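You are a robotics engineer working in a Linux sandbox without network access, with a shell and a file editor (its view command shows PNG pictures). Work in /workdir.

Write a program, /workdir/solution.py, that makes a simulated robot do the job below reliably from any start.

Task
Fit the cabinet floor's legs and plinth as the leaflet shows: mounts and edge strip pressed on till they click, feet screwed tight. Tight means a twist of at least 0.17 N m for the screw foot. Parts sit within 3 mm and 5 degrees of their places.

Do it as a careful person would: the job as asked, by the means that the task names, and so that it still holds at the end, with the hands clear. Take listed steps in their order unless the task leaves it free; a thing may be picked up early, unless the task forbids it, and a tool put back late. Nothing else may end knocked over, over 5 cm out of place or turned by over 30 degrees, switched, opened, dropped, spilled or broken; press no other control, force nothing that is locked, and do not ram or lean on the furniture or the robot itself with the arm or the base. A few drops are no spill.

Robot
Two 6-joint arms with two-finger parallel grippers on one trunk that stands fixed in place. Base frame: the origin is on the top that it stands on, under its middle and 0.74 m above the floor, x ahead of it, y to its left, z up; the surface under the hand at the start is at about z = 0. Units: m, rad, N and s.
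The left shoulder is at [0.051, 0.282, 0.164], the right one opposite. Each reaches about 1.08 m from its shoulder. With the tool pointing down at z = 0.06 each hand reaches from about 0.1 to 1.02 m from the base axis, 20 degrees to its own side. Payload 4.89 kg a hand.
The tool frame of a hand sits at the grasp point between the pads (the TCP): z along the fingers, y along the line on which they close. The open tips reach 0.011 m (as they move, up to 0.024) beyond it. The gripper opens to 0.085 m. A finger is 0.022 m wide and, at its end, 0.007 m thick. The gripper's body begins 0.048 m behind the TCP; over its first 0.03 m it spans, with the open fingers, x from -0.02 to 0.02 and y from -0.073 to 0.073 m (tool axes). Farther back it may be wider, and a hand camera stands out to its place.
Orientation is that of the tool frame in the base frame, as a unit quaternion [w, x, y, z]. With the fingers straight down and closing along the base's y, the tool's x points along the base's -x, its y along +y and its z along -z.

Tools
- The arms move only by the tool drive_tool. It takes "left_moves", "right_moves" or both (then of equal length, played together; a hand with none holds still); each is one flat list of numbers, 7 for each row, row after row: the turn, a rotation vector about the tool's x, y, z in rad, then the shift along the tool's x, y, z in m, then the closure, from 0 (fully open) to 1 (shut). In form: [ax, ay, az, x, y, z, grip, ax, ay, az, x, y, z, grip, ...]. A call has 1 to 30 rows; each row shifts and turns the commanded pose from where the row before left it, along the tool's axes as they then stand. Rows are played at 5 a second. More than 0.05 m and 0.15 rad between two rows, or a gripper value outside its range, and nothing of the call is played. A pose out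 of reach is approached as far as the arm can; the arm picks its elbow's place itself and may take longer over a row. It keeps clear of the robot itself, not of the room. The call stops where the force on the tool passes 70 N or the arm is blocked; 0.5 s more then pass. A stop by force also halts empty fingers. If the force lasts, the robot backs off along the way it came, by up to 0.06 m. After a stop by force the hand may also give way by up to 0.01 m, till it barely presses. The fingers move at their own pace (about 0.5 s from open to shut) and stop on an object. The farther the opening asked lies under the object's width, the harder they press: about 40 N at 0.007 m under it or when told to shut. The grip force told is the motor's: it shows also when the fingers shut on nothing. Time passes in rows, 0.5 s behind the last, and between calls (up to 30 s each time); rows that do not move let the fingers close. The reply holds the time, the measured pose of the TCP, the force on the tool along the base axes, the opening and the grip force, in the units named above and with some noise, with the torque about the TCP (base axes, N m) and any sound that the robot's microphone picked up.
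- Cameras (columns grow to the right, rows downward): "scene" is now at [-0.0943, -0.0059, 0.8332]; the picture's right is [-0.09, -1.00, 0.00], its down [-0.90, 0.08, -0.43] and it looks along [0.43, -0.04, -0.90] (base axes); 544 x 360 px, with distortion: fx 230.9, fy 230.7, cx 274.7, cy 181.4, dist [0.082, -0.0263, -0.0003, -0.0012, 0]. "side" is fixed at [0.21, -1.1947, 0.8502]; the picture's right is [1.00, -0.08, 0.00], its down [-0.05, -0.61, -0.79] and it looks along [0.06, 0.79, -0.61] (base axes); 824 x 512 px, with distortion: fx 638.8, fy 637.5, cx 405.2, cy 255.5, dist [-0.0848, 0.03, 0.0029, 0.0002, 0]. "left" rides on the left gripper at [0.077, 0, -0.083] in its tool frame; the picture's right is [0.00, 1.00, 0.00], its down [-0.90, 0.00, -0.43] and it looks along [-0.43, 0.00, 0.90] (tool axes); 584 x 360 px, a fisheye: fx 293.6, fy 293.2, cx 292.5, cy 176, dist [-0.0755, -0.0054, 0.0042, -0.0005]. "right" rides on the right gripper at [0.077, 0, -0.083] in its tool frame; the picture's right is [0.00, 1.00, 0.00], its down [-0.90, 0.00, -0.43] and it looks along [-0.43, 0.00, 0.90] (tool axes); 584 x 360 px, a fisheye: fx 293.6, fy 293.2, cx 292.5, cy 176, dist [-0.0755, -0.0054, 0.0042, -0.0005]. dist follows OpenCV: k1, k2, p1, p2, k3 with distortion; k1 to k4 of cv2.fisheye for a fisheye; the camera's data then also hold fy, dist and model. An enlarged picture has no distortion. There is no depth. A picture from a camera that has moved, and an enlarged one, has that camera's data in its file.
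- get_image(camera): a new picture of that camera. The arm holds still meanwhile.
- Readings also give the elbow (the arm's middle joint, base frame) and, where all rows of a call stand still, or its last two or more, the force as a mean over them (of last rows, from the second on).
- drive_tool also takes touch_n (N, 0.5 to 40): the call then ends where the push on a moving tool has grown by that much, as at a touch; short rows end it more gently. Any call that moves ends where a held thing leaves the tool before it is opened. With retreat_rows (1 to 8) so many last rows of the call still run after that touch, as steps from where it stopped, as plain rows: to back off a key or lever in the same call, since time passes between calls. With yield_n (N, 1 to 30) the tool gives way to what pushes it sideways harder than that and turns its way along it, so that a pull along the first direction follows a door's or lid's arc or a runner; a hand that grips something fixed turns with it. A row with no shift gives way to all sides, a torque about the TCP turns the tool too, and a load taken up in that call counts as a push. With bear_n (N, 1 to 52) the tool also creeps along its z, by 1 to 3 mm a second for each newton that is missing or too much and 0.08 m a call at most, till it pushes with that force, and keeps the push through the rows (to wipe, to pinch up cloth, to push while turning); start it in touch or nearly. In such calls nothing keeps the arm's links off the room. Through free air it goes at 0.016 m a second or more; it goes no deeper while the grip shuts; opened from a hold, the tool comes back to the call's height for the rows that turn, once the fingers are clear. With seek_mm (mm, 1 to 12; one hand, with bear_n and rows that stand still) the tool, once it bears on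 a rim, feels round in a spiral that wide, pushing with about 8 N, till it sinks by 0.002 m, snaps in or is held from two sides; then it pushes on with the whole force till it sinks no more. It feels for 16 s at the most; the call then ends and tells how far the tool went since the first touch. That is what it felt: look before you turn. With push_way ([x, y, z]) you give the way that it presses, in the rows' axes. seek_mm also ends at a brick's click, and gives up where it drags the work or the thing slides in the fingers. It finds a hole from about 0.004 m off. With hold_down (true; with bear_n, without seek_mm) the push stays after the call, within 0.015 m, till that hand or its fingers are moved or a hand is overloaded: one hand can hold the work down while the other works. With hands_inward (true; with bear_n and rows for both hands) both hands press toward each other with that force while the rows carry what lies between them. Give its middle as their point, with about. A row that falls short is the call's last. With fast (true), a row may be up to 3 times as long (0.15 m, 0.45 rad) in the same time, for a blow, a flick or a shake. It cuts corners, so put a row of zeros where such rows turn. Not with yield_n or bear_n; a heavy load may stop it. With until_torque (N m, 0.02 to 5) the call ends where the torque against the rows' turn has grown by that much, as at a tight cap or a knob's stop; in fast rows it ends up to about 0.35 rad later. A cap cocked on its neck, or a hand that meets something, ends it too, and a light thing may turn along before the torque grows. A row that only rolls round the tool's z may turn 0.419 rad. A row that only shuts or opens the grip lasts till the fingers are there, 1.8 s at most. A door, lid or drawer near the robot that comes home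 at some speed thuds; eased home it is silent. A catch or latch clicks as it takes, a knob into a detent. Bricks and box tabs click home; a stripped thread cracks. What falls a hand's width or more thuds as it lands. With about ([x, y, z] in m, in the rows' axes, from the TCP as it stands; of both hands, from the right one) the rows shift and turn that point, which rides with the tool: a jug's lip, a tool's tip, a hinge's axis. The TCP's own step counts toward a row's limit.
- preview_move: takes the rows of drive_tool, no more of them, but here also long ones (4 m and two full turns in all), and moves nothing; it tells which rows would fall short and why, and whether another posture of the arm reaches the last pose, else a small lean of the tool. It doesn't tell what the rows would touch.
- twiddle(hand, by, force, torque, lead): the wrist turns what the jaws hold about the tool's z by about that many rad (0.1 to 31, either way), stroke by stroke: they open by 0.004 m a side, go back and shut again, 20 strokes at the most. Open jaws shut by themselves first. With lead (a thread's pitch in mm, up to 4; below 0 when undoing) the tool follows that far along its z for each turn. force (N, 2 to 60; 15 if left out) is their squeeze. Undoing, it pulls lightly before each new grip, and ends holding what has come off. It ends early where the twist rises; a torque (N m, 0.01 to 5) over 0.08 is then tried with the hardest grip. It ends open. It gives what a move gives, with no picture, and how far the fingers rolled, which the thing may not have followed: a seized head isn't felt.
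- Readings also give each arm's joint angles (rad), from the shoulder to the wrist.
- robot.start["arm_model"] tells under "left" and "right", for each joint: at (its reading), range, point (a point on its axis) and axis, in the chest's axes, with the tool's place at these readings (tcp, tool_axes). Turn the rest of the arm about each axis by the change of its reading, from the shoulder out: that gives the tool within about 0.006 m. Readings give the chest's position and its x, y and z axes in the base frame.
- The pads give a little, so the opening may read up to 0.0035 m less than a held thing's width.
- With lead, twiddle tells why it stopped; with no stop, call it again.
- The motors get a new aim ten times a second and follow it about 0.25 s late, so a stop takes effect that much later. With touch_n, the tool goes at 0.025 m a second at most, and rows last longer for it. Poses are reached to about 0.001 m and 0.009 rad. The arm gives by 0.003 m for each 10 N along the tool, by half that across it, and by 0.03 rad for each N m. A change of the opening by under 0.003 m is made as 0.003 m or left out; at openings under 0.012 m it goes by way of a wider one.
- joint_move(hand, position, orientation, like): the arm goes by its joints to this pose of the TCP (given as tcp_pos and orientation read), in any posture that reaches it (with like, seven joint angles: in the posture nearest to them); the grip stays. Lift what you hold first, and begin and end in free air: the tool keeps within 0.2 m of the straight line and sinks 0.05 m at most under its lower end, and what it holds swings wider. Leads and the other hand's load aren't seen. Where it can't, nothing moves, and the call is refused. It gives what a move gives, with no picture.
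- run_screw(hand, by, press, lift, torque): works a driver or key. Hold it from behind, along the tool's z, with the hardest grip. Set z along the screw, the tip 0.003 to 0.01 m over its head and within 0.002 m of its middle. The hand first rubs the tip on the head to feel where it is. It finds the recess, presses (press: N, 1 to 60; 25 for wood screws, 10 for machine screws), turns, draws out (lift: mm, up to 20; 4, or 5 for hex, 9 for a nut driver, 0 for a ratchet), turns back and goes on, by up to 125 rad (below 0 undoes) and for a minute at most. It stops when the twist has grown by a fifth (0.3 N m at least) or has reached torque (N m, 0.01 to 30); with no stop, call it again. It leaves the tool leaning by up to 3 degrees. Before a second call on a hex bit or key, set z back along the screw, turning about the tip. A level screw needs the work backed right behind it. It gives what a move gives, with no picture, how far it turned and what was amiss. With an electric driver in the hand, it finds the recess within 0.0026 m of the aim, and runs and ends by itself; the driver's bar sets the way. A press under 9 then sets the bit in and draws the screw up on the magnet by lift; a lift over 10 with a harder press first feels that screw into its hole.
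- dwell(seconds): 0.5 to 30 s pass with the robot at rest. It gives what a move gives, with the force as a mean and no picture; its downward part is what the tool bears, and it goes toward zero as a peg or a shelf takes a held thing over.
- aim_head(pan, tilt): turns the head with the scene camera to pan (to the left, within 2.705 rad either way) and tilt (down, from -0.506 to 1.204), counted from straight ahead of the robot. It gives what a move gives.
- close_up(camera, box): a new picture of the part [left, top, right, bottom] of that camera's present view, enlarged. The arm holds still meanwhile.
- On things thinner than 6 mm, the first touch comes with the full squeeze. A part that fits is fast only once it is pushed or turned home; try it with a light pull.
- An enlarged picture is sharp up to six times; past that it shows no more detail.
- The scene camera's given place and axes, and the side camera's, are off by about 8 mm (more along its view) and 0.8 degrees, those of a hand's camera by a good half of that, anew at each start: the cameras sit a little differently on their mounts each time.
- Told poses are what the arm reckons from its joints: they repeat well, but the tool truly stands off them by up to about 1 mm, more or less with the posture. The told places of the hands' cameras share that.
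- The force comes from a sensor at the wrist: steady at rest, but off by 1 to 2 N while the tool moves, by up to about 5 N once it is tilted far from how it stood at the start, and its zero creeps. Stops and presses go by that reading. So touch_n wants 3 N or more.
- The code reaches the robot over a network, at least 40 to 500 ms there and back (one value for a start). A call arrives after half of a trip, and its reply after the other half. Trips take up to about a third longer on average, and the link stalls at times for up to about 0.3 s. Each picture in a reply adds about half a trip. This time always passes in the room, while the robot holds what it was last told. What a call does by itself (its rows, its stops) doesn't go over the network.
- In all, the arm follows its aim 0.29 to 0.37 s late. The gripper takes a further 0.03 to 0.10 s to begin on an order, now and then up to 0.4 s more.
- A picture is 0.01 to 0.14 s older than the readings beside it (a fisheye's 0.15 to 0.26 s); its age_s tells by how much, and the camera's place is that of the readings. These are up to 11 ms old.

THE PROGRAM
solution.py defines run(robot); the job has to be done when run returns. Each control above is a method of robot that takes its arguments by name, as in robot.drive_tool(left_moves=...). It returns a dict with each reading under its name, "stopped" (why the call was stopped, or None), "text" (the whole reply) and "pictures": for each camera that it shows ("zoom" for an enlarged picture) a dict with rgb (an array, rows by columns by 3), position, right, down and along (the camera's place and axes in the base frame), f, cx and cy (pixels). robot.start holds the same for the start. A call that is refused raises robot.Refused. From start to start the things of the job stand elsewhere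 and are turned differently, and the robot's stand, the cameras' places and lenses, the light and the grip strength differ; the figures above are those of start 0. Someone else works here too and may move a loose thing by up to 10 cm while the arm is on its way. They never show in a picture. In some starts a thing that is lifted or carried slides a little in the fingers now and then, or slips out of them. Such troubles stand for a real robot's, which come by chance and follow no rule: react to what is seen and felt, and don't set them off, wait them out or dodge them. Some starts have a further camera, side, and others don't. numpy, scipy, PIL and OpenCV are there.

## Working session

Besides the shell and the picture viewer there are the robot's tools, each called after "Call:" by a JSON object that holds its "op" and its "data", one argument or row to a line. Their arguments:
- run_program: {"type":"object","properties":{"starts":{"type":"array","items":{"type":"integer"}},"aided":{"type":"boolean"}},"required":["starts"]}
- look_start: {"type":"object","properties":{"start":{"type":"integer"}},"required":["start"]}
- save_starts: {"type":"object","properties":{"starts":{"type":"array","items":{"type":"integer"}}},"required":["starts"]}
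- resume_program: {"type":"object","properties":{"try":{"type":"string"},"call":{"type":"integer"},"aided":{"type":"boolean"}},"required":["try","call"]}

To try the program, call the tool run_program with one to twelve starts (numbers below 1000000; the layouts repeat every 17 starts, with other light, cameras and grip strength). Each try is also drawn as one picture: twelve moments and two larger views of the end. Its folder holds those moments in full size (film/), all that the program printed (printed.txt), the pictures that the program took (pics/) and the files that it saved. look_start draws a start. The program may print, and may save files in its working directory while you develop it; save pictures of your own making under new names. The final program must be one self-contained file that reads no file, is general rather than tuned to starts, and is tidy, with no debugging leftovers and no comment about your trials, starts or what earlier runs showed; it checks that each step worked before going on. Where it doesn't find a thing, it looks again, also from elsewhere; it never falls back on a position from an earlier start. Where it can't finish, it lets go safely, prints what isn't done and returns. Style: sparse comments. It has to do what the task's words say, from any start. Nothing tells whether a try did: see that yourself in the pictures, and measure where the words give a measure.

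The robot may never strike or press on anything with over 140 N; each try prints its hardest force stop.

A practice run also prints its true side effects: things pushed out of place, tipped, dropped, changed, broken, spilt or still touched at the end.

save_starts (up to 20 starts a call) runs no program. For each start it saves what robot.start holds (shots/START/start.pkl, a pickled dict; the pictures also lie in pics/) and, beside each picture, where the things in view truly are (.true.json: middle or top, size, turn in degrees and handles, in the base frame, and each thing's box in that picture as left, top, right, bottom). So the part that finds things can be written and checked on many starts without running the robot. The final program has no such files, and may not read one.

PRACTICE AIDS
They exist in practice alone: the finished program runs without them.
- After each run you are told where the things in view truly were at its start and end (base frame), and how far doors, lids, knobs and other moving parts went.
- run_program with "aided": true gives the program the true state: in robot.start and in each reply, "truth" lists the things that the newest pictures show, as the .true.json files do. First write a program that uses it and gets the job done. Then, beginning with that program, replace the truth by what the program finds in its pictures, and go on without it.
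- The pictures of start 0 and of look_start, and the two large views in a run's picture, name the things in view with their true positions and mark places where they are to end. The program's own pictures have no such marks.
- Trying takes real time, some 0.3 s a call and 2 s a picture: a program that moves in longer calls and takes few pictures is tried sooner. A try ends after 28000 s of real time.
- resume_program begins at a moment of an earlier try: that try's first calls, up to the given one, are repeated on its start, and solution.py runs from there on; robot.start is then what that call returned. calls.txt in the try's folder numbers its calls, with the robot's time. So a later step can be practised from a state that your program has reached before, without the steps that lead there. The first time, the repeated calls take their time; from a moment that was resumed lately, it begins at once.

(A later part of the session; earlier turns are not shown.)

```bash
cd /workdir && cat src/h_robot.py src/i_survey.py
```

```text
# ---------------------------------------------------------------- moving the hands

class Setback(Exception):
    """A step went wrong; the job can go on after a fresh look."""


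class NoWay(Setback):
    pass


GIVE = np.array([0.00015, 0.00015, 0.0003])
POST = [capsule((0, 0, 0), (-0.1, 0, 0.85), 0.048), capsule((0, 0, 0), (0, 0, 0.06), 0.058)]
ROOM = POST + [box(3, 3, (-1, 0)), box((-1, -0.38), 3, (0, 2))]


class Hand(Arm):
    def __init__(self, side, robot, state):
        super().__init__(side, state)
        self.side, self.robot, self.state = side, robot, state
        self.eye, self.opening = Eye(), FULL_GAP
        self.load = self.hold = self.other = self.aim = self.exit = None
        self.tare, self.failures = np.zeros((2, 3)), []
        self.offset = state["pictures"][side]["position"] - (self.T @ CAMERA)[:3, 3]

    def reading(self, name):
        return np.array(self.state[f"{self.side}_{name}"], float)

    @property
    def T(self):
        return pose(Rotation.from_quat(np.roll(self.reading("orientation"), -1)).as_matrix(), self.reading("tcp_pos"))

    @property
    def q(self):
        return np.delete(self.reading("joint angles"), 2)

    @property
    def gap(self):
        return float(self.reading("finger_gap"))

    def balls(self):
        if self.load:
            return np.vstack([hand_balls(self.gap), self.load.kind.balls(self.hold)])
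        return hand_balls(self.opening)

    def occupied(self, q):
        """The solids of the arm and of what it holds."""
        return self.body(q) + ([s.at(self.tool(q) @ self.hold) for s in self.load.kind.solids] if self.load else [])

    def base(self):
        return [capsule(self.shoulder * (1, 1, 0.1), self.shoulder + 0.012 * Z, 0.076)]

    def listen(self, reply):
        """Counts the sounds of push fits: a part snaps or clicks as it takes and pops as it comes loose."""
        words = re.findall(r"[a-z]+", str(reply.get("heard") or ""))
        self.state["snaps"] += words.count("snap") + words.count("click")
        self.state["pops"] += words.count("pop")
        return reply

    def rows(self, steps, **options):
        """Plays turns and shifts in the tool's axes; returns why they were cut short, if they were."""
        grip = float(np.clip(1 - self.opening / FULL_GAP, 0, 1))
        for first in range(0, len(steps), 30):
            moves = [float(v) for step in steps[first:first + 30] for v in (*step, grip)]
            reply = self.listen(self.robot.drive_tool(**{self.side + "_moves": moves}, **options))
            self.state.update(reply)
            if self.load:
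                self.load.T = self.T @ self.hold
            if reply["stopped"]:
                return reply["stopped"]
        return None

    def play(self, poses, rest=0, **options):
        steps = [inv(a) @ b for a, b in zip([self.T] + poses, poses)]
        return self.rows([(*rotvec(s[:3, :3]), *s[:3, 3]) for s in steps] + [np.zeros(6)] * rest, **options)

    def follow(self, poses, rest=2):
        stopped = self.play(poses, rest)
        if stopped:
            raise Setback(f"the {self.side} arm was held up ({stopped})")

    def move(self, T, step=0.03, rest=2):
        self.follow(line(self.T, T, step, 0.12), rest)

    def feel(self, T, force=5, step=0.004):
        """Goes straight toward a pose and tells whether something was touched on the way."""
        return bool(self.play(line(self.T, T, step, 0.05), touch_n=force))

    def roll(self, angle, step=0.41, rest=0, **options):
        n = math.ceil(abs(angle) / step)
        return self.rows([(0, 0, angle / max(n, 1), 0, 0, 0)] * n + [np.zeros(6)] * rest, **options)

    def grip(self, opening, rows=1):
        self.opening = min(opening, FULL_GAP)
        self.rows([np.zeros(6)] * rows)

    def leave(self):
        """Backs out of a tight place."""
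        way_out, self.exit = self.exit, None
        self.follow(line(self.T, way_out, 0.02, 0.12))

    def dropped(self):
        return self.gap < self.opening + 0.002

    def push(self):
        """The force on the tool, in its own axes."""
        return self.T[:3, :3].T @ (self.reading("force") - self.tare[0])

    def press(self, force, way, rows=5, **options):
        return self.rows([np.zeros(6)] * rows, bear_n=force, push_way=(self.T[:3, :3].T @ way).tolist(), **options)

    def zero(self):
        self.tare = np.array([self.reading("force"), self.reading("torque")])

    def twist(self):
        """The torque against a roll of the tool."""
        return (self.tare[1] - self.reading("torque")) @ self.T[:3, 2]

    def relax(self):
        """Takes back the arm's spring, so that the hand stays where it is but no longer pushes."""
        for _ in range(3):
            if np.linalg.norm(self.push()) < 3:
                break
            self.rows([(0, 0, 0, *self.push() * GIVE / 2)] * 2 + [np.zeros(6)] * 2)

    def shape(self, own):
        """Capsules that cover the arm in a picture, its own camera's or the other's."""
        T, links = self.links(self.q)
        balls = [b for b in hand_balls(self.gap) if b[0] < 0.04 or not own] if own or self.load else ROUGH_HAND
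        return ([capsule(a[0], b[0], 0.85 * r) for a, b, r in links[:6 if own else None]]
                + [capsule(self.shoulder * (1, 1, 0.05), self.shoulder, 0.07)]
                + [Solid(self.T @ shift(*b[:3]), (0, 0, 0), grow=b[3]) for b in balls])

    def picture(self):
        """A view taken at rest, placed where the arm's own readings put the camera."""
        for _ in range(3):
            picture = self.listen(self.robot.get_image(camera=self.side))["pictures"][self.side]
            picture = dict(picture, position=picture["position"] - self.offset)
            view = View(picture, self.eye, POST + self.shape(True) + self.other.shape(False))
            dist, angle = apart(view.told, self.T @ CAMERA)
            if dist < 0.0012 and angle < 0.006:
                break
            self.rows([np.zeros(6)] * 2)
        return view


def look_turns():
    ways = [-Z] + [math.sin(lean) * heading(k * math.pi / 4) - math.cos(lean) * Z for lean in (0.42, 0.8) for k in range(8)]
    return np.array([frame(way, np.cross(way, X + 0.1 * Y)) @ rot(Z * k * math.pi / 4) for way in ways for k in range(8)])


LOOK_TURNS = look_turns()


class Rig:
    """Both arms among the things on the bench."""

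    def __init__(self, robot):
        self.state = dict(robot.start, snaps=0, pops=0)
        self.hands = [Hand(side, robot, self.state) for side in ("left", "right")]
        self.hands[0].other, self.hands[1].other = self.hands[::-1]
        self.things, self.fixtures, self.views = [], [], []

    def solids(self, hand, but=()):
        things = [t for t in self.things if t not in but and t is not hand.load]
        return ROOM + self.fixtures + hand.other.base() + [s for t in things for s in t.solids()]

    def blockers(self, but=()):
        return [s for t in self.things if t not in but for s in t.solids()]

    def drive(self, hand, q):
        if np.abs(q - hand.q).max() < 0.01:
            return True
        path = hand.route(hand.q, q, self.solids(hand) + hand.other.occupied(hand.other.q), hand.balls())
        if path:
            hand.follow(hand.trace(path))
        return bool(path)

    def park(self, hand, taken=()):
        """Folds an arm up, clear of the solids that are given."""
        parks = np.array([(turn, lift, bend, lift + bend, math.pi / 2, np.clip(hand.q[5], -1.6, 1.6))
                          for lift, bend in ((-0.7, 1.75), (-0.3, 1.5)) for turn in np.arange(-1.8, 1.7, 0.3)])
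        solids = self.solids(hand)
        room = hand.clearance(parks, solids + list(taken) + hand.other.occupied(hand.other.q), hand.balls())
        parks = parks[(room > 0.025) & (parks[:, 0] >= hand.low[0])]
        effort = np.abs(parks[:, 0] - hand.q[0]) + 0.7 * np.abs(parks[:, 0] + 0.5) + parks[:, 1]
        sweeps = hand.q + (parks[:, None] - hand.q) * np.linspace(0.2, 1, 9)[:, None]
        sweeps[..., 1:] = parks[:, None, 1:]
        blocked = hand.clearance(sweeps.reshape(-1, 6), solids, hand.balls()).reshape(-1, 9).min(1) < 0
        return any(self.drive(hand, parks[k]) for k in np.argsort(effort + 10 * blocked)[:4])

    def make_room(self, hand, postures, may_stay=True):
        """Gets the other arm clear of these postures."""
        other, taken = hand.other, [s for q in postures for s in hand.occupied(q)]
        if other.load:
            return hand.clearance(postures, other.occupied(other.q), hand.balls()).min() > 0.02
        return may_stay and other.clearance(other.q, taken, other.balls())[0] > 0.025 or self.park(other, taken)

    def travel(self, hand, q, later=()):
        needed = [q, *later]
        for second_try in False, True:
            if second_try and not self.park(hand):
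                break
            between = [hand.q + (q - hand.q) * t for t in (0.3, 0.5, 0.7)]
            if self.make_room(hand, needed + between) or self.make_room(hand, needed):
                if self.drive(hand, q) or self.make_room(hand, needed, False) and self.drive(hand, q):
                    return
        raise NoWay(f"the {hand.side} arm found no free way")

    def vantages(self, hand, point, distance, solids, turns=LOOK_TURNS, lowest=0.55):
        """Free postures whose camera faces a point, with the camera's direction from the point."""
        T = np.tile(np.eye(4), (len(turns), 1, 1))
        back = -turns @ CAMERA[:3, 2]
        T[:, :3, :3], T[:, :3, 3] = turns, point + distance * back - turns @ CAMERA[:3, 3]
        q = hand.solve(T)
        free = (hand.clearance(q, solids, hand.balls()) > 0.018) & (back[:, 2] > lowest)
        return q[free], back[free]

    def look(self, point, distance, hands=None, unlike=(), but=(), turns=LOOK_TURNS):
        """A picture of a point from the handiest free place, if possible not from where other views were taken."""
        options = []
        for hand in hands or self.hands:
            solids = self.solids(hand) + (hand.other.occupied(hand.other.q) if hand.other.load else [])
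            for far in distance, distance + 0.08:
                for q, back in zip(*self.vantages(hand, point, far, solids, turns)):
                    near = min([angle_between(back, v.T[:3, 3] - point) for v in unlike], default=1)
                    effort = np.abs((q - hand.q) * (1, 1, 0.8, 0.6, 0.6, 0.5)).sum()
                    options.append((effort + 8 * (far - distance) + 8 * max(0.6 - near, 0) + 3 * (1 - back[2]), hand, q))
        tries = 0
        for _, hand, q in sorted(options, key=lambda o: o[0]):
            around = point + ring(0.02, 0.015, 4)
            camera = (hand.tool(q) @ CAMERA)[:3, 3]
            screens = self.solids(hand, but) + hand.body(q, False)[:6] + hand.other.body(hand.other.q)[:99 if hand.other.load else 0]
            if hidden(around, camera, screens).sum() > 1:
                continue
            try:
                self.travel(hand, q)
                return self.note(hand.picture())
            except NoWay:
                tries += 1
                if tries > 2:
                    break
        return None

    def go(self, hand, T, later=()):
        postures = hand.solve([T, *later])
        if np.isnan(postures).any():
            raise NoWay(f"a pose is out of the {hand.side} arm's reach")
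        self.travel(hand, postures[0], postures[1:])

    def note(self, view):
        self.views.append(view)
        return view


# ---------------------------------------------------------------- getting to know the bench

LOOSE = np.array([0.02, 0.02, 0.06, 0.006, 0.006, 0.0015])
SURE = 0.72


class Bench(Rig):
    def of(self, kind):
        return [t for t in self.things if t.kind is kind]

    def overview(self, hand, x, y, height=0.48):
        along = unit(-Z + 0.8 * (0.38 - x) * X * (x < 0.38))
        q = hand.solve(pose(frame(along, np.cross(along, -Y)), (x, hand.sign * y, height)) @ inv(CAMERA))[0]
        if hand.clearance(q, self.solids(hand), hand.balls())[0] > 0.02:
            try:
                self.travel(hand, q)
                self.note(hand.picture())
            except NoWay:
                pass

    def missing(self, kind):
        return kind.count - len(self.of(kind))

    def gather(self, kind, least=SURE):
        """Adds the things of a kind that the recent views show; returns the doubtful ones."""
        found = find(kind, self.views, self.top, self.things, self.missing(kind)) if self.missing(kind) else []
        self.things += [t for t in found[:self.missing(kind)] if t.score > least]
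        return [t for t in found if t.score <= least]

    def blind_spot(self, near, tried):
        """The place on the bench that the recent views show worst, by preference near a given one."""
        grid = level_grid((0.36, 0, 0.02), 0.04, (10, 20)).reshape(-1, 3)
        solids = self.blockers() + self.fixtures + POST + [s for hand in self.hands for s in hand.base()]
        grid = grid[(self.top.distance(grid) < -0.02) & (gaps(solids, grid) > -0.003)]
        seen = np.zeros(len(grid))
        for view in self.views:
            far = np.linalg.norm(grid - view.T[:3, 3], axis=1)
            clear = sample(view.open, view.project(grid)) * ~hidden(grid + 0.01 * Z, view.T[:3, 3], solids)
            seen += clear * above((view.T[2, 3] - 0.02) / far, 0.6, 0.1) * np.minimum(0.4 / far, 1) ** 2
        want = np.maximum(1.2 - seen, 0.02) * np.exp(-np.linalg.norm(grid - near, axis=1) / 0.25)
        close = np.exp(-np.linalg.norm(grid[:, None] - np.vstack([grid, *tried]), axis=2) ** 2 / 0.08 ** 2)
        return grid[(close[:, :len(grid)] @ want / (1 + 5 * close[:, len(grid):].sum(1))).argmax()]

    def search(self, kind, near=(0.3, 0, 0), looks=12):
        """Looks about until all things of a kind are known."""
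        tried = []
        for _ in range(looks):
            doubtful = self.gather(kind)
            if not self.missing(kind):
                return True
            places = [t.centre() for t in doubtful if t.score > 0.45
                      and sum(np.linalg.norm(t.centre() - p) < 0.04 for p in tried) < 2]
            tried.append(places[0] if places else self.blind_spot(near, tried))
            close = [v for v in self.views if np.linalg.norm(v.T[:3, 3] - tried[-1]) < 0.35]
            self.look(tried[-1], (0.2 if places else 0.3) + kind.radius, unlike=close)
        self.gather(kind, SURE - 0.1)
        return not self.missing(kind)

    def survey(self):
        # Until the tall things are known, the hands stay high and the shoulders do not swing outward.
        self.fixtures = [box(2, 2, (0, 0.07)), box((0.42, 1), 0.6, (0, 0.28))]
        limits = [hand.low[0] for hand in self.hands]
        for hand in self.hands:
            hand.low[0] = min(hand.q[0] - 0.05, -0.3)
            hand.move(moved(hand.T, Z * max(0.38 - hand.T[2, 3], 0.02)), 0.045, 0)
        for least, *places in ((0.8, (0.43, 0.33), (0.25, 0.1)), (0.8, (0.55, 0.12), (0.36, 0.22, 0.6)),
                               (0.62, (0.3, -0.05), (0.55, 0.4))):
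            for hand in sorted(self.hands, key=lambda h: -h.sign * h.T[1, 3]):
                for place in places:
                    self.overview(hand, *place)
            self.top = find_bench(self.views)
            for kind in PANEL, BOARD, LEAFLET:
                self.gather(kind, least if kind is LEAFLET else 0.62)
            if len(self.things) == 3:
                break
        if not self.of(PANEL):
            raise Setback("the panel was not found")
        self.panel = self.of(PANEL)[0]
        self.face_front()
        self.fixtures = [s.at(t.T) for kind, solids in ((BOARD, STAND), (LEAFLET, PROP)) for t in self.of(kind) for s in solids]
        self.fixtures.append(box(2, 2, (0, 0.07)))
        for hand, limit in zip(self.hands, limits):
            hand.low[0] = limit
        for hand in sorted(self.hands, key=lambda h: h.sign * h.T[1, 3]):
            self.circle_panel(hand)
            self.overview(hand, 0.6, 0.45, 0.45)
            self.overview(hand, 0.28, 0.64, 0.45)
        self.fixtures.pop()
        self.calibrate()
        for kind, least in (BLOCK, 0.55), (MOUNT, SURE), (STRIP, SURE), (CLIP, SURE), (FOOT, SURE), (CARTON, 0.5):
            self.gather(kind, least)
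        for kind in BOARD, STRIP, MOUNT, CLIP, FOOT:
            self.search(kind, looks=4)

    def face_front(self):
        """Turns the panel's frame so that the printed arrow points along its -y."""
        arrow = level_grid((0, -0.032, 0), 0.004, (3, 4)).reshape(-1, 3)
        blue = [sum((sample(v.colour("blue"), uv) * sample(v.open, uv)).sum()
                    for v in self.views for uv in [v.project(apply(self.panel.T, arrow * side))]) for side in (1, -1)]
        if blue[1] > blue[0]:
            self.panel.T = self.panel.T @ spin(math.pi)

    def circle_panel(self, hand):
        """Pictures of the panel with the wrist rolled and leaning, which show how the camera sits."""
        centre = self.panel.T[:3, 3]
        places = [centre + (x, y, z) for z in (0.19, 0.24, 0.3) for x, y in ((0, 0), (0.05, 0), (0.05, -0.06 * hand.sign))]
        postures = np.repeat(hand.solve([pose(frame(-Z, Y), p) for p in places])[:, None], 15, 1)
        postures[..., 5] = np.linspace(-2.1, 2.1, 15)
        free = hand.clearance(postures.reshape(-1, 6), self.solids(hand), hand.balls()).reshape(-1, 15).min(1) > 0.015
        if free.any():
            postures = postures[free][0][::1 if hand.q[5] < 0 else -1]
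            self.travel(hand, postures[0], postures[3::3])
            self.note(hand.picture())
            for _ in range(2):
                hand.roll((postures[0] - postures[7])[5] * hand.sign, rest=2)
                self.note(hand.picture())
        leaning = LOOK_TURNS[LOOK_TURNS[:, 2, 2] > -0.8]
        for _ in range(1 if free.any() else 3):
            self.look(centre + 0.06 * Z, 0.22, [hand], self.views[-2:], turns=leaning)

    def calibrate(self):
        eyes = [hand.eye for hand in self.hands]
        for reach in 0.014, 0.004:
            fit([self.panel], self.views, self.blockers([self.panel]), LOOSE, reach, eyes=eyes)
            for view in self.views:
                view.mask()
        self.top = find_bench(self.views)
        for board in self.of(BOARD):
            fit([board], facing_views(board, self.views), self.blockers([board]), LOOSE)
```

```bash
cd /workdir && cat src/j_plan.py src/k_carry.py
```

```text
# ---------------------------------------------------------------- choosing grasps

class Grasps:
    """Tool poses in a thing's frame, all of one width, that keep the hand off the rest of the thing."""

    def __init__(self, kind, width, specs, axes=np.eye(3), seats=True):
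        poses, costs = [], []
        for point, across, lean, depth, cost in specs:
            closing = heading(math.radians(across))
            closing, approach = axes @ closing, axes @ rot(closing * math.radians(lean)) @ -Z
            for flip in 1, -1:
                poses.append(pose(frame(approach, flip * closing), point - approach * (tip_reach(width) - depth)))
                costs.append(cost)
        T, keep = np.array(poses), True
        for back, spare in (0, 0.003), (0.012, 0.006), (0.024, 0.006), (0.04, 0.006):
            balls = hand_balls(width + spare)
            pts = (balls[:, :3] - back * Z) @ T[:, :3, :3].transpose(0, 2, 1) + T[:, None, :3, 3]
            keep &= gaps(kind.solids, pts, balls[:, 3], 0.002).min(1) > 0
        self.width, self.T, self.cost, self.seats = width, T[keep], np.array(costs)[keep], seats


def corner_drop(lean, depth=0.009):
    """How far a leaning fingertip's corner lies beyond the point that is gripped."""
    return depth * abs(math.cos(math.radians(lean))) + 0.011 * abs(math.sin(math.radians(lean)))


def grasp_table():
    """Grasps by kind; those that cannot seat a part only serve to get it out of a tight place."""
    around, skew = range(0, 360, 10), lambda a: abs(math.sin(math.radians(a)))
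    along = [(x, lean) for x in np.arange(-0.12, 0.13, 0.03) for lean in (0, 20, -20, 35, -35, 50, -50)]
    return {
        MOUNT: [Grasps(MOUNT, 0.034, [((0, 0, 0.0055 + corner_drop(lean)), a, lean, 0.009, 0.3 * skew(a))
                                      for a in around for lean in (0, 15, 28, 38, 46, 54, 62)]),
                Grasps(MOUNT, 0.034, [((0, 0, z), a, lean, depth, cost + 0.5 * skew(a)) for a in around
                                      for lean in range(65, 150, 10) for z, depth, cost in
                                      ((0.022, 0.009, 0), (0.034, 0.009, 0.1), (0.043, 0.009, 0.3), (0.034, 0.005, 0.5))],
                       seats=False),
                Grasps(MOUNT, 0.058, [((0, y, z), a, lean, 0.005, 1) for a in (0, 180) for lean in range(35, 160, 10)
                                      for y in (-0.008, 0, 0.008) for z in (-0.002, 0.006)], seats=False),
                Grasps(MOUNT, 0.061, [((x, 0, 0.0195), 90, lean, 0.007, 1.5) for x in (-0.0145, 0.0145)
                                      for lean in range(0, 360, 10)], tipped(90), False)],
        CLIP: [Grasps(CLIP, 0.044, [((0, 0, min(0.004 + corner_drop(lean), 0.016)), a, lean, 0.009, 0.2 * skew(a))
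                                    for a in around for lean in (0, 15, 30, 40, 50)]),
               Grasps(CLIP, 0.044, [((0, 0, 0.011), a, lean, 0.005, 0.5) for a in around
                                    for lean in range(60, 181, 15)], seats=False),
               Grasps(CLIP, 0.0715, [((0, -0.0138, 0.016), a, lean, 0.007, 0.8) for a in (90, 270)
                                     for lean in range(0, 181, 15)], seats=False),
               Grasps(CLIP, 0.024, [((0, y, 0.018), a, lean, 0.007, 1) for a in (0, 180) for y in (-0.038, -0.052)
                                    for lean in range(0, 181, 15)], seats=False)],
        FOOT: [Grasps(FOOT, 0.0516, [((0, 0, 0.05), a, lean, 0.013, 0.6 * (lean > 0)) for a in around
                                     for lean in (0, 20, 35, 50)]),
               Grasps(FOOT, 0.034, [((0, 0, 0.039 - corner_drop(lean)), a, lean, 0.009, 0.5) for a in around
                                    for lean in (60, 75, 90, 105, 120, 130, 140, 160, 180)], seats=False)],
        BOARD: [Grasps(BOARD, 0.012, [((x, 0, 0.064), 90, lean, 0.012, 12 * abs(x)) for x, lean in along])],
        STRIP: [Grasps(STRIP, 0.0188, [((x, 0, 0.0035 + corner_drop(lean, 0.006)), 90, lean, 0.006, 12 * abs(x))
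                                      for x, lean in along]),
                Grasps(STRIP, 0.0188, [((x, 0, 0.0075), 90, lean, 0.003, 1 + 12 * abs(x)) for x in (-0.06, 0, 0.06)
                                      for lean in range(120, 250, 20)], seats=False)],
    }


class Move:
    """One carry: a hand takes a thing in a grasp and brings it to a target pose."""

    def __init__(self, cost, hand, thing, grasp, width, opening, target):
        self.cost, self.hand, self.thing, self.grasp = cost, hand, thing, grasp
        self.width, self.opening, self.target, self.final = width, opening, target, True


def awkwardness(T):
    """Grows as the tool leans and as its camera sinks to the bench."""
    lean = np.arccos(np.clip(-T[..., 2, 2], -1, 1))
    return lean ** 2 + 1.2 * np.maximum(0.45 - T[..., 2, :3] @ unit(CAMERA[:3, 3]), 0) + np.where(lean > 1.15, np.inf, 0)


STAND_OFF, LIFT = 0.07, 0.08


class Planner(Bench):
    def __init__(self, robot):
        super().__init__(robot)
        self.grasps = grasp_table()

    def tightness(self, hand, T, rise, solids, opening):
        """A cost for each tool pose, from the room along the ways in and up; infinite where there is none."""
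        balls, first = hand_balls(opening), hand.solve(T)
        least = np.where(np.isnan(first[:, 0]), -1, 0.012)
        for back, up in (0, 0), (0.02, 0), (0, 0.025), (0.045, 0), (0, rise / 2), (STAND_OFF, 0), (0, rise):
            live = np.flatnonzero(least > 0.0015)
            P = T[live].copy()
            P[:, :3, 3] += up * Z - back * P[:, :3, 2]
            q = hand.solve(P)
            free = hand.clearance(q, solids, balls, 0.012)
            least[live] = np.minimum(least[live], np.where(np.abs(q - first[live]).max(1) < 1, free, -1))
        return np.where(least > 0.0015, 0.003 / np.maximum(least, 0.0015), np.inf)

    def holds(self, hand, thing, family, poses, costs, rise, spare=0.008):
        """Adds to each grasp's cost that of holding the thing so at each pose; only the cheapest are checked."""
        T = np.array(poses)[:, None] @ family.T
        cost = costs + awkwardness(T)
        for failure in hand.failures:
            alike = (T[..., :3, :3] * failure[:3, :3]).sum((-1, -2)) > 2.8
            cost += 1.5 * (alike & (np.linalg.norm(T[..., :3, 3] - failure[:3, 3], axis=-1) < 0.02))
        live = np.isfinite(cost)
        q = hand.solve(T[live])
        effort = 0.03 * np.abs(q - hand.q).sum(1) + 0.1 * (3 - hand.sign * q[:, 5]) * (thing.kind is FOOT and rise > LIFT)
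        cost[live] += np.nan_to_num(effort, nan=np.inf)
        cost[cost.argsort(1).argsort(1) >= max(900 // len(T), 5)] = np.inf
        live = np.isfinite(cost)
        cost[live] += self.tightness(hand, T[live], rise, self.solids(hand, [thing]), family.width + spare)
        return cost

    def families(self, thing, seating):
        return [(hand, family) for hand in self.hands for family in self.grasps[thing.kind] if family.seats or not seating]

    def moves(self, thing, targets, rise, seating):
        """For each target pose, the best way to carry the thing there in one grasp, or None."""
        best, spares = [None] * len(targets), (0.014, 0.007)
        for hand, family in self.families(thing, seating):
            picks = np.vstack([self.holds(hand, thing, family, [thing.T], family.cost + 0.006 / s, LIFT, s) for s in spares])
            costs = self.holds(hand, thing, family, targets, picks.min(0), rise)
            for n, (k, cost) in enumerate(zip(costs.argmin(1), costs.min(1))):
                if cost < (best[n].cost if best[n] else np.inf):
                    opening = family.width + spares[picks[:, k].argmin()]
                    best[n] = Move(cost, hand, thing, family.T[k], family.width, opening, targets[n])
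        return best

    def free_poses(self, thing, rests):
        """Poses in which a thing would lie clear of all else on the bench, at the roomiest places."""
        grid, size = level_grid((0.42, 0, 0.012), 0.02, (12, 34)).reshape(-1, 3), thing.kind.radius
        solids = self.blockers([thing]) + self.fixtures + [s for hand in self.hands for s in hand.base()]
        room = np.minimum(gaps(solids, grid, most=0.12), -self.top.distance(grid) - 0.03)
        worth, poses = np.where(room > min(size, 0.05) + 0.015, room + 0.1 - 0.05 * np.abs(grid[:, 1]), -1), []
        while len(poses) < 72 * len(rests) and worth.max() > 0:
            spot = grid[worth.argmax()]
            worth[np.linalg.norm(grid - spot, axis=1) < 0.12] = -1
            for T in (moved(spin(k * math.pi / 6) @ rest, spot * (1, 1, 0)) for rest in rests for k in range(12)):
                pts = thing.kind.balls(T)[:, :3]
                if size < 0.05 or min(gaps(solids, pts).min(), -self.top.distance(pts).max() - 0.01) > 0.02:
                    poses.append(T)
        return poses

    def detour(self, thing, targets, rise):
        """A move that sets the thing down elsewhere, from where it is easier to carry to a target."""
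        poses = self.free_poses(thing, thing.kind.stable)
        moves = [m for m in self.moves(thing, poses, LIFT, False) if m] if poses else []
        if not moves:
            return None
        onward = np.array([20 - 5 * m.target[2, 2] for m in moves])
        for hand, family in self.families(thing, True) if targets else []:
            costs = self.holds(hand, thing, family, targets, family.cost + 0.4, rise).min(0)
            onward = np.minimum(onward, self.holds(hand, thing, family, [m.target for m in moves], costs, LIFT, 0.014).min(1))
        for move, rest in zip(moves, onward):
            move.cost, move.final = move.cost + rest, False
        return min(moves, key=lambda m: m.cost)

    def plan(self, things, targets, rise):
        """The next move toward bringing one of the things to one of the targets."""
        moves = [m for thing in things for m in self.moves(thing, targets, rise, True) if m]
        for thing in things:
            if min([m.cost for m in moves if m.final] + [m.cost - 3 for m in moves if not m.final], default=9) > 3.5:
                moves += filter(None, [self.detour(thing, targets, rise)])
        return min(moves, key=lambda m: m.cost, default=None)


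# ---------------------------------------------------------------- picking up and setting down

SQUEEZE = 0.008
IN_HAND = np.array([0.01, 0.08, 0.08, 0.003, 0.003, 0.0005])


class Carrier(Planner):
    def __init__(self, robot):
        super().__init__(robot)
        self.last_seen = {}

    def lose(self, thing, where):
        self.things.remove(thing)
        self.last_seen[thing.kind], self.views = where * (1, 1, 0), []

    def inspect(self, thing, view):
        """Checks a resting thing against a new picture and corrects its pose."""
        known = [t for t in self.things if t is not thing]
        seen = alone = refine(thing, [view], self.top, known)
        if thing.views:
            seen = refine(thing, [view] + thing.views[:4], self.top, known)
        if seen is alone or seen.score < SURE - 0.07 or seen.backing < max(0.5, alone.backing - 0.12):
            if alone.score < SURE:
                return self.review(thing, [view])
            seen = alone
        thing.T, thing.views = seen.T, seen.views

    def review(self, thing, views):
        """Works out afresh, from two close views, how a thing lies."""
        for _ in range(2 - len(views)):
            views += filter(None, [self.look(thing.centre(), 0.17 + thing.kind.radius, unlike=views, but=[thing])])
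        seen = identify(thing.kind, views, self.top, [t for t in self.things if t is not thing], thing.T)
        if seen.score < SURE - 0.1:
            self.lose(thing, thing.centre())
            raise Setback(f"a {thing.kind.name} is not where it was")
        thing.T, thing.views = seen.T, seen.views

    def fits(self, hand, T, but):
        return hand.clearance(hand.solve(T), self.solids(hand, but), hand_balls(hand.gap))[0] > -0.0005

    def take(self, move):
        """Picks a thing up; False if it lies otherwise than the move was planned for."""
        hand, thing = move.hand, move.thing
        planned = thing.T @ move.grasp
        stand_off = planned @ shift(z=-STAND_OFF), [planned, moved(planned, Z * LIFT)]
        hand.opening, hand.aim = move.opening, planned
        self.go(hand, *stand_off)
        self.inspect(thing, hand.picture())
        T = thing.T @ move.grasp
        dist, angle = apart(planned, T)
        if dist > 0.012 or angle > 0.2 or not self.fits(hand, T, [thing]):
            hand.aim = None
            return False
        self.go(hand, *stand_off)
        self.views, thing.views = [], []
        self.close_on(hand, thing, T, move.width)
        hand.load, hand.aim, hand.exit = thing, move.target @ move.grasp, moved(T, Z * LIFT)
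        hand.leave()
        return True

    def close_on(self, hand, thing, T, width):
        """Moves in from a stand-off and grips."""
        hand.exit, opening = hand.T, hand.opening
        hand.move(T @ shift(z=-0.05))
        if hand.feel(T, 6) and apart(hand.T, T)[0] > 0.002:
            raise Setback(f"the fingers met something on the way to a {thing.kind.name}")
        hand.zero()
        hand.grip(width - SQUEEZE)
        if abs(hand.gap - width + 0.001) > 0.0035:
            hand.grip(opening)
            raise Setback(f"a {thing.kind.name} was not gripped well")
        hand.hold = inv(hand.T) @ thing.T

    def watch(self, hand):
        """The hands that see a held thing, once the other one has gone to see it from the side."""
        other, thing = hand.other, hand.load
        postures = hand.solve([hand.T, hand.exit, hand.T @ shift(z=-STAND_OFF), moved(hand.T, Z * -0.04)])
        solids = self.solids(other) + [s for q in postures if not np.isnan(q[0]) for s in hand.occupied(q)]
        screens = self.solids(other, [thing]) + hand.shape(False)
        pts = apply(thing.T, np.vstack(thing.kind.corners))
        pts, options = pts[::1 + len(pts) // 20], []
        for extra in 0, 0.08, 0.16:
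            q, back = self.vantages(other, thing.centre(), 0.21 + 0.7 * thing.kind.radius + extra, solids, lowest=0.3)
            cameras = other.links(q)[0] @ CAMERA
            unseen = hidden(np.tile(pts, (len(q), 1)), np.repeat(cameras[:, :3, 3], len(pts), 0), screens)
            ahead = (pts - cameras[:, None, :3, 3]) @ cameras[:, :3, :3]
            unseen = (unseen.reshape(-1, len(pts)) | (ahead[..., 1] > 0.15 * ahead[..., 2])).mean(1)
            effort = np.abs((q - other.q) * (1, 1, 0.8, 0.6, 0.6, 0.5)).sum(1)
            options += zip(6 * unseen - 3 * np.abs(back @ hand.T[:3, 1]) + 0.1 * effort + 8 * extra, q)
        return [hand] + [other] * any(self.drive(other, q) for _, q in sorted(options, key=lambda o: o[0])[:3])

    def check_hold(self, hand, views):
        """Measures how the thing sits between the fingers, in which it may have turned or slid down."""
        thing, T = hand.load, hand.T
        if hand.dropped():
            raise Setback(f"a {thing.kind.name} slipped out")
        axes, long = frame(T[:3, 1], thing.T[:3, 2] + 0.01 * T[:3, 2]), thing.kind.radius > 0.1
        spread, turn = ([0.01, 0.03, 0.04, 0.001, 0.002, 0.0005], 0.05) if long else (IN_HAND, 0.2)
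        down = T[:3, :3].T @ -Z * (1, 0, 1)
        blockers, best = self.blockers([thing]), (0.35, thing.T)
        for angle, drop in [(a, d) for a in (0, turn, -turn) for d in (0, 0.006, -0.006, 0.012)]:
            trial = Thing(thing.kind, T @ pose(rot(Y * angle), drop * down) @ hand.hold)
            score = support(fit([trial], views, blockers, spread, 0.005, axes))
            best = max(best, (score - 0.05 * bool(angle) - 14 * abs(drop), trial.T), key=lambda b: b[0])
            if best[0] > 0.7:
                break
        thing.T, hand.hold = best[1], inv(T) @ best[1]
        return best[0]

    def let_go(self, hand):
        hand.grip(hand.opening + SQUEEZE + 0.01, 2)
        hand.load, hand.aim, hand.exit = None, None, hand.T @ shift(z=-STAND_OFF)
        hand.leave()

    def set_down(self, hand, target):
        thing, T = hand.load, target @ inv(hand.hold)
        self.go(hand, moved(T, Z * LIFT), [T])
        self.check_hold(hand, [hand.picture()])
        T = target @ inv(hand.hold)
        if not self.fits(hand, T, []):
            T = moved(hand.T, Z * -LIFT)
        hand.exit = hand.T
        hand.move(moved(T, Z * 0.03))
        hand.zero()
        hand.feel(moved(T, Z * -0.006), 4, 0.003)
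        hand.relax()
        self.let_go(hand)
        thing.T = moved(target, (thing.centre() - apply(target, thing.kind.middle)) * (1, 1, 0))
        self.inspect(thing, self.note(hand.picture()))

    def recover(self):
        """Brings the hands back into free air, empty."""
        for hand in self.hands:
            if hand.aim is not None:
                hand.failures, hand.aim = hand.failures + [hand.aim], None
            if hand.load and hand.dropped():
                self.lose(hand.load, hand.T[:3, 3])
                hand.load = None
            if not hand.load and hand.gap > hand.opening + 0.0015:
                hand.grip(hand.gap + 0.008, 2)
            if hand.exit is not None:
                hand.relax()
                hand.leave()
        for hand in self.hands:
            if hand.load:
                self.set_down(hand, self.refuge(hand))

    def refuge(self, hand):
        """A pose on the bench in which the hand can leave what it holds."""
        kind = hand.load.kind
        poses = self.free_poses(hand.load, kind.stable if kind.radius > 0.05 else kind.rests[:5])
        T = np.reshape(poses, (-1, 4, 4)) @ inv(hand.hold)
        cost = awkwardness(T) + self.tightness(hand, T, LIFT, self.solids(hand), hand.gap + 0.008)
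        if not np.isfinite(cost).any():
            raise NoWay(f"there is no room to set a {kind.name} down")
        return poses[cost.argmin()]
```

```bash
cd /workdir && cat src/l_job.py
```

```text
# ---------------------------------------------------------------- the job

TIGHT, HEAD = 0.23, 0.0516
PLINTH, STRIP_SEAT = np.array([0, -0.0902, 0.0083]), 0.066
SLIDING = np.array([0.003, 0.003, 0.05, 0.005, 0.005, 0.0008])
TIPPING = np.array([0.03, 0.003, 0.005, 0.003, 0.002, 0.0007])


class Slot:
    """A part's place in the panel's frame; entry is how far above it the part first meets its mate."""

    def __init__(self, kind, place, entry, spins):
        self.kind, self.entry, self.part, self.done = kind, entry, None, False
        self.turned, self.pops = 0.0, None
        self.places = [shift(*place) @ spin(2 * math.pi * k / spins) for k in range(spins)]
        self.place = self.places[0]


class Job(Carrier):
    def __init__(self, robot):
        super().__init__(robot)
        self.board, self.strip = Slot(BOARD, PLINTH, 0.0265, 2), Slot(STRIP, PLINTH + STRIP_SEAT * Z, 0.0125, 2)
        self.feet = [Slot(FOOT, (x, y, 0.034), 0.016, 24) for x, y in SEATS]
        self.steps = [[Slot(MOUNT, (x, y, 0), 0.011, 2) for x, y in SEATS],
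                      [Slot(CLIP, (x, y, 0.0045), 0.0455, 1) for x, y in SEATS[:2]],
                      self.feet, [self.board], [self.strip]]
        self.slots = [slot for step in self.steps for slot in step]
        self.upright = True

    @property
    def up(self):
        return self.panel.T[:3, 2]

    def assembly(self):
        return [self.panel] + [slot.part for slot in self.slots if slot.part]

    def loose(self, *kinds):
        return [t for t in self.things if t.kind in kinds and t not in self.assembly()]

    def arrange(self):
        for slot in self.slots:
            if slot.part:
                slot.part.T = self.panel.T @ slot.place

    def follow_panel(self, views):
        body, before = [t for t in self.assembly() if t.kind in (PANEL, MOUNT, FOOT)], self.panel.T
        for reach in 0.005, 0.015:
            score = support(fit(body, views, self.blockers(body), SLIDING, reach))
            if score < 0.6:
                self.panel.T = before
            self.arrange()
            if score >= 0.6:
                return True
        return False

    def track(self, views):
        """Follows the panel, which slides a little whenever it is worked on, and looks for it if it has gone."""
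        if not self.follow_panel(views):
            self.views = []
            for _ in range(2):
                self.look(self.panel.T[:3, 3] + 0.04 * Z, 0.38, unlike=self.views, but=self.assembly())
            others = [t for t in self.things if t not in self.assembly()]
            for seen in [] if self.follow_panel(self.views) else find(PANEL, self.views, self.top, others, 1)[:1]:
                self.panel.T = min(seen.T, seen.T @ spin(math.pi), key=lambda T: apart(T, self.panel.T)[1])
                self.arrange()
                self.follow_panel(self.views)
            raise Setback("the panel was not where it had been")

    def track_plinth(self, hands):
        """Measures how the board stands in its clips, which can tip on the mounts; the strip's place follows it."""
        slots, trials, views = [slot for slot in (self.board, self.strip) if slot.part], [], []
        for _ in range(2):
            views += filter(None, [self.look(slots[-1].part.centre(), 0.28, hands, views, self.assembly())])
        self.track(views)
        blockers, foot = self.blockers([slot.part for slot in slots]), self.panel.T @ shift(*PLINTH)
        for lean in -0.03, 0.02, 0.07, 0.12, 0.17:
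            T = foot @ pose(rot(X * lean))
            body = [Thing(BOARD, T), Thing(STRIP, T @ shift(z=STRIP_SEAT))][:len(slots)]
            trials.append((support(fit(body, views, blockers, TIPPING, 0.004, self.panel.T[:3, :3])), body[0].T))
        score, T = max(trials, key=lambda trial: trial[0])
        if score < 0.5:
            raise Setback("the plinth is not in its clips")
        self.board.place = inv(self.panel.T) @ T
        self.strip.places = [self.board.place @ shift(z=STRIP_SEAT) @ spin(turn) for turn in (0, math.pi)]
        self.strip.place = self.strip.places[0]
        self.arrange()
        return score

    # ------------------------------------------------------------ joining

    def line_up(self, hand, slot, target):
        """Brings the held part to just above its place, correcting by eye."""
        slot.place = min(slot.places, key=lambda place: apart(self.panel.T @ place, target)[1])
        goal = lambda height: self.panel.T @ shift(z=height) @ slot.place @ inv(hand.hold)
        self.go(hand, goal(slot.entry + 0.06), [goal(0)])
        self.track([hand.picture()])
        hand.exit = hand.T
        hand.feel(goal(slot.entry + 0.025), 6, 0.005)
        watchers = self.watch(hand)
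        for _ in range(4):
            views = [h.picture() for h in watchers]
            self.follow_panel(views)
            self.check_hold(hand, views)
            T = goal(slot.entry + 0.007)
            if np.isnan(hand.solve(goal(0))[0, 0]) or not self.fits(hand, T, []):
                raise Setback(f"the {slot.kind.name} has shifted too far in the fingers")
            dist, angle = apart(hand.T, T)
            hand.move(T, 0.01)
            if dist < 0.0015 and angle < 0.03:
                break
        hand.zero()

    def height(self, hand, slot):
        """How far the held part is above its place."""
        return (inv(self.panel.T @ slot.place) @ hand.T @ hand.hold)[2, 3]

    def lower(self, hand, slot, height, force=5):
        hand.feel(moved(hand.T, self.up * (height - self.height(hand, slot))), force, 0.003)
        return self.height(hand, slot)

    def sink(self, hand, slot, height, **options):
        """Presses lightly until the held part is down at a height or sinks no more."""
        before = self.height(hand, slot)
        for _ in range(6):
            hand.press(10, -self.up, **options)
            now = self.height(hand, slot)
            if now < height or now > before - 0.002:
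                return now
            before = now
        return before

    def click_in(self, hand, slot):
        self.lower(hand, slot, slot.entry - 0.004)
        snaps = self.state["snaps"]
        if self.sink(hand, slot, 0.005) > slot.entry - 0.004:
            hand.press(20, -self.up, seek_mm=4)
        for force in 32, 42, 52:
            if self.state["snaps"] == snaps and -0.004 < self.height(hand, slot) < slot.entry - 0.003:
                hand.press(force, -self.up, 8)
        hand.relax()
        return self.state["snaps"] > snaps

    def cap(self, hand, slot):
        """Once the strip has been pressed hard it is never lifted again, for the board might come with it."""
        self.lower(hand, slot, slot.entry - 0.004)
        if self.sink(hand, slot, 0.0038, yield_n=2) > 0.0038:
            hand.press(12, -self.up, seek_mm=4)
            if self.sink(hand, slot, 0.0038, yield_n=2) > 0.0038:
                return False
        self.bear_on_strip(hand, [32])
        hand.hold = inv(hand.T) @ moved(hand.T @ hand.hold, -self.up * self.height(hand, slot))
        return True

    def slide_on(self, hand, slot):
        if self.lower(hand, slot, -0.001) > 0.002 and self.sink(hand, slot, 0.002) > slot.entry - 0.004:
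            hand.press(12, -self.up, seek_mm=3)
        if 0.002 < self.height(hand, slot) < slot.entry - 0.004:
            self.sink(hand, slot, 0.002)
        hand.relax()
        return self.height(hand, slot) < 0.003

    def drop_in(self, hand, slot):
        """A foot is let go just above its thread, which would jerk the mount loose if the foot were held."""
        return self.lower(hand, slot, 0.0138, 4) < 0.0148

    def seat(self, hand, slot, target):
        engage = {MOUNT: self.click_in, CLIP: self.slide_on, FOOT: self.drop_in, BOARD: self.slide_on, STRIP: self.cap}
        for _ in range(3):
            self.line_up(hand, slot, target)
            if engage[slot.kind](hand, slot):
                break
            hand.relax()
            hand.leave()
            if slot.kind is STRIP:
                self.track_plinth([hand.other])
        else:
            raise Setback(f"a {slot.kind.name} did not go in")
        slot.part, slot.done, hand.load = hand.load, slot.kind is not FOOT, None
        if slot.kind is FOOT:
            slot.place, slot.turned = shift(z=0.012) @ slot.place, 0.0
        if slot.kind is STRIP and self.unsnapped() <= 0:
            self.straighten(hand)
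        else:
            hand.relax()
        self.withdraw(hand)

    def withdraw(self, hand):
        self.arrange()
        self.let_go(hand)
        self.track([hand.picture()])

    # ------------------------------------------------------------ the plinth

    def bear_on_strip(self, hand, forces):
        """Pushes the strip toward the bases of the mounts; a push straight down would lever them out."""
        snaps, aim = self.state["snaps"], (0, SEATS[0][1] - 0.017, 0)
        way = unit(apply(self.panel.T, aim) - apply(self.panel.T @ self.strip.place, (0, 0, 0.015)))
        for force in forces:
            if self.state["snaps"] == snaps:
                hand.press(force, way, 8, yield_n=2)
        if self.state["snaps"] > snaps:
            self.strip.pops = self.state["pops"]
        hand.press(2, -self.up, 8, yield_n=2)

    def press_strip(self):
        """Presses the strip home with the fingertips."""
        self.track_plinth(self.hands)
        strip = self.strip.part
        tips = Grasps(STRIP, 0.004, [((x, 0, 0.019), a, 0, 0, 12 * abs(x)) for x in (0, 0.03, -0.03) for a in (0, 90)])
        costs = [self.holds(hand, strip, tips, [strip.T], tips.cost, LIFT, 0)[0] for hand in self.hands]
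        if not np.isfinite(costs).any():
            raise NoWay("there is no room to press on the strip")
        n, k = np.unravel_index(np.argmin(costs), np.shape(costs))
        hand, T = self.hands[n], strip.T @ tips.T[k]
        hand.opening = 0
        self.go(hand, moved(T, 0.04 * Z), [T])
        hand.exit = hand.T
        hand.move(moved(T, 0.012 * Z))
        if hand.feel(moved(T, -0.01 * Z), 4, 0.003):
            self.bear_on_strip(hand, [12, 32, 42])
        hand.leave()

    def straighten(self, hand):
        """Draws the gripped plinth outward until the clips' rings bear on the mounts, and eases its weight onto
        them there; let go in any other way, it tips the clips."""
        hand.exit = hand.T @ shift(z=-STAND_OFF)
        end = spin(math.pi * ((self.panel.T[:3, 0] @ (hand.T @ hand.hold)[:3, 0]) < 0))
        grasp = shift(z=STRIP_SEAT) @ end @ inv(hand.hold)
        goal = lambda out, lean: self.panel.T @ shift(*PLINTH + (0, -out, 0.0025)) @ pose(rot(X * -lean)) @ grasp
        hand.move(goal(0, 0), 0.001, 3)
        hand.zero()
        hand.move(goal(0.003, 0.05), 0.001)
        hand.move(goal(0.003, 0.025), 0.001, 3)
        down = hand.T[:3, :3].T @ -self.up
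        for _ in range(15):
            if hand.push() @ down < -2.6:
                break
            hand.rows([(0, 0, 0, *0.0004 * down)] + [np.zeros(6)] * 3)

    def true_up(self):
        """Checks that the plinth stands upright, and grips it again if it does not."""
        self.track_plinth(self.hands)
        off, lean = apart(self.board.place @ shift(z=0.039), shift(*PLINTH + 0.039 * Z))
        self.upright, strip = off < 0.003 and lean < 0.04, self.strip.part
        if not self.upright:
            move = self.moves(strip, [strip.T], LIFT, True)[0]
            if not move:
                raise NoWay("there is no room to grip the plinth")
            hand, T = move.hand, strip.T @ move.grasp @ shift(z=0.004)
            hand.opening = move.opening
            self.go(hand, T @ shift(z=-STAND_OFF), [T])
            self.close_on(hand, strip, T, move.width)
            self.straighten(hand)
            self.withdraw(hand)

    # ------------------------------------------------------------ the feet

    def free_arc(self, hand, foot, T):
        """Postures along the longest free tightening stroke about a tool pose."""
        rolls = np.linspace(hand.high[5], hand.low[5], 60)[::hand.sign]
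        levels = [np.fmax(*hand.solve([moved(T, Z * -depth) @ spin(a) for a in (0, 1)])) for depth in (0, 0.015)]
        postures = np.repeat(np.array(levels)[:, None], 60, 1)
        postures[..., 5] = rolls
        free = (hand.clearance(postures, self.solids(hand, [foot]), hand_balls(0.064)).reshape(2, -1) > 0.004).all(0)
        edges = np.flatnonzero(np.diff(np.r_[0, free, 0])).reshape(-1, 2)
        first, last = max(edges, key=lambda e: e[1] - e[0], default=(0, 0))
        return postures[0, first:last]

    def take_head(self, foot, turning):
        """Grips a foot that stands in its mount from straight above; returns the hand and its free stroke."""
        grasp = self.grasps[FOOT][0].T[0]
        arcs = [(self.free_arc(hand, foot, foot.T @ grasp), hand) for hand in self.hands]
        arc, hand = max(arcs, key=lambda a: len(a[0]) - 2 * np.abs(a[0][:1] - a[1].q)[:, :3].sum())
        if len(arc) < (8 if turning else 2):
            raise NoWay("there is no room to grip a foot")
        postures = arc[1:-1:6] if turning else arc[len(arc) // 2:][:1]
        grasp = inv(foot.T) @ hand.tool(postures[0])
        hand.opening = 0.066
        self.go(hand, foot.T @ grasp @ shift(z=-0.055), [hand.tool(q) for q in postures])
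        self.track([hand.picture()])
        self.close_on(hand, foot, foot.T @ grasp, HEAD)
        return hand, arc

    def screw(self, slot):
        hand, arc = self.take_head(slot.part, True)
        while not self.stroke(hand, slot, hand.sign * (hand.q[5] - arc[-1, 5])):
            if slot.turned > 24:
                raise Setback("a foot turns without getting tight")
            hand.grip(0.064)
            hand.roll(hand.sign * (hand.q[5] - arc[0, 5]), rest=1)
            hand.grip(HEAD - SQUEEZE)
        slot.place, slot.done = shift(z=0.034 - slot.place[2, 3]) @ slot.place, True
        hand.press(2, -self.up, yield_n=2)
        self.withdraw(hand)

    def stroke(self, hand, slot, angle):
        """Turns the gripped foot by up to an angle, slowly near the end of its thread; tells whether it is tight."""
        angle = min(angle, max(24.1 - slot.turned, 0.5))
        fast = float(np.clip(17.0 - slot.turned, 0, max(angle, 0)))
        for part, step, force in (fast, 0.25, 4), (angle - fast, 0.08, 10):
            if part > 0.05:
                before = hand.q[5]
                stopped = hand.roll(part, step, bear_n=force, yield_n=2, until_torque=0.16)
                slot.turned += hand.sign * (before - hand.q[5])
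                if stopped and self.tighten(hand):
                    return True
        hand.relax()
        return False

    def tighten(self, hand):
        twists = []
        for _ in range(7):
            hand.roll(0.04, 0.02, 2, bear_n=10)
            twists.append(hand.twist())
            if len(twists) > 2 and np.mean(twists[-3:]) > TIGHT:
                return True
        return False

    def unsnapped(self):
        fitted = sum(slot.done for slot in self.slots if slot.kind in (MOUNT, STRIP))
        return fitted - self.state["snaps"] + self.state["pops"]

    def relatch(self, slot):
        """A mount that has popped takes again only after it has been drawn out a little, here by its foot."""
        hand, _ = self.take_head(slot.part, False)
        hand.move(moved(hand.T, 0.0035 * self.up), 0.001, 3)
        for force in 8, 24, 30:
            if self.unsnapped() > 0:
                hand.press(force, -self.up, 8, yield_n=1)
        hand.press(2, -self.up, 8, yield_n=1)
        slot.pops = self.state["pops"]
        self.withdraw(hand)

    def secure(self, near):
        """Goes over the push fits, the nearest first, until as many have snapped home as there should be."""
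        for slot in sorted(self.feet + [self.strip], key=lambda slot: apart(slot.place, near.place)[0]):
            if slot.done and self.unsnapped() > 0 and slot.pops != self.state["pops"]:
                self.press_strip() if slot is self.strip else self.relatch(slot)

    # ------------------------------------------------------------ the order of work

    def carry(self, move, slot):
        if self.take(move):
            if move.final:
                self.seat(move.hand, slot, move.target)
            else:
                self.set_down(move.hand, move.target)

    def next_move(self, slot):
        """The move that brings a part nearer to a slot, or else one that gets another part out of the way."""
        things, rise = self.loose(slot.kind), slot.entry + 0.06
        targets = [self.panel.T @ place for place in slot.places]
        others = self.loose(MOUNT, CLIP, FOOT, STRIP)
        space = np.vstack([slot.kind.balls(moved(targets[0], Z * up))[:, :3] for up in (0, 0.02, 0.04)])
        for thing in others:
            if gaps(thing.solids(), space).min() < 0.005 or self.panel.solids()[0].distance(thing.centre() * (1, 1, 0.3)) < 0:
                return self.plan([thing], targets, rise) if thing in things else self.detour(thing, [], rise)
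        move = self.plan(things, targets, rise)
        places = np.array([t.centre() for t in things] + [targets[0][:3, 3]])
        for thing in sorted(others, key=lambda t: gaps(t.solids(), places, most=0.3).min())[:0 if move else 6]:
            self.things.remove(thing)
            helps = thing not in things and self.plan(things, targets, rise)
            self.things.append(thing)
            move = helps and self.detour(thing, [], rise)
            if move:
                break
        return move

    def advance(self, slot):
        """Makes one move toward filling a slot."""
        if not slot.part:
            if not self.loose(slot.kind):
                self.search(slot.kind, self.last_seen.get(slot.kind, self.panel.centre()))
            if not self.loose(slot.kind):
                raise Setback(f"a {slot.kind.name} was not found")
            move = self.next_move(slot)
            if not move:
                for thing in self.loose(slot.kind):
                    self.review(thing, [])
                raise NoWay(f"no way was found to move a {slot.kind.name}")
            self.carry(move, slot)
        if slot.part and not slot.done:
            self.screw(slot)

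    def persist(self, action, finished, tries):
        """Repeats an action, recovering from setbacks, until it has led to its end."""
        for _ in range(tries):
            if finished():
                break
            try:
                self.recover()
                action()
            except Setback as setback:
                print(f"Setback: {setback}")
        return finished()

    def fill(self, slot):
        return self.persist(lambda: self.advance(slot), lambda: slot.done, 10)

    def measure_plinth(self):
        self.upright = bool(self.track_plinth(self.hands))

    def check(self, slot):
        """Makes good what the last step may have disturbed."""
        for _ in range(3 if self.strip.done else 1):
            self.persist(lambda: self.secure(slot), lambda: self.unsnapped() <= 0, 3)
            self.upright = False
            if self.strip.done:
                self.persist(self.true_up, lambda: self.upright, 7)
            elif self.board.done:
                self.persist(self.measure_plinth, lambda: self.upright, 3)
            if self.unsnapped() <= 0:
                break

    def work(self):
        self.survey()
        for step in self.steps:
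            away = lambda slot: min(np.linalg.norm((self.panel.T @ slot.place)[:3, 3] - h.shoulder) for h in self.hands)
            for slot in sorted(step, key=away, reverse=True):
                if not self.fill(slot):
                    return
                self.check(slot)

    def finish(self):
        self.recover()
        for hand in self.hands:
            self.park(hand)


def run(robot):
    job = Job(robot)
    for part in job.work, job.finish:
        try:
            part()
        except (Setback, robot.Refused) as setback:
            print(f"Stopped: {setback}")
    undone = [slot.kind.name for slot in job.slots if not slot.done]
    print("Not fitted: " + ", ".join(undone) if undone else "All parts are fitted.")
```

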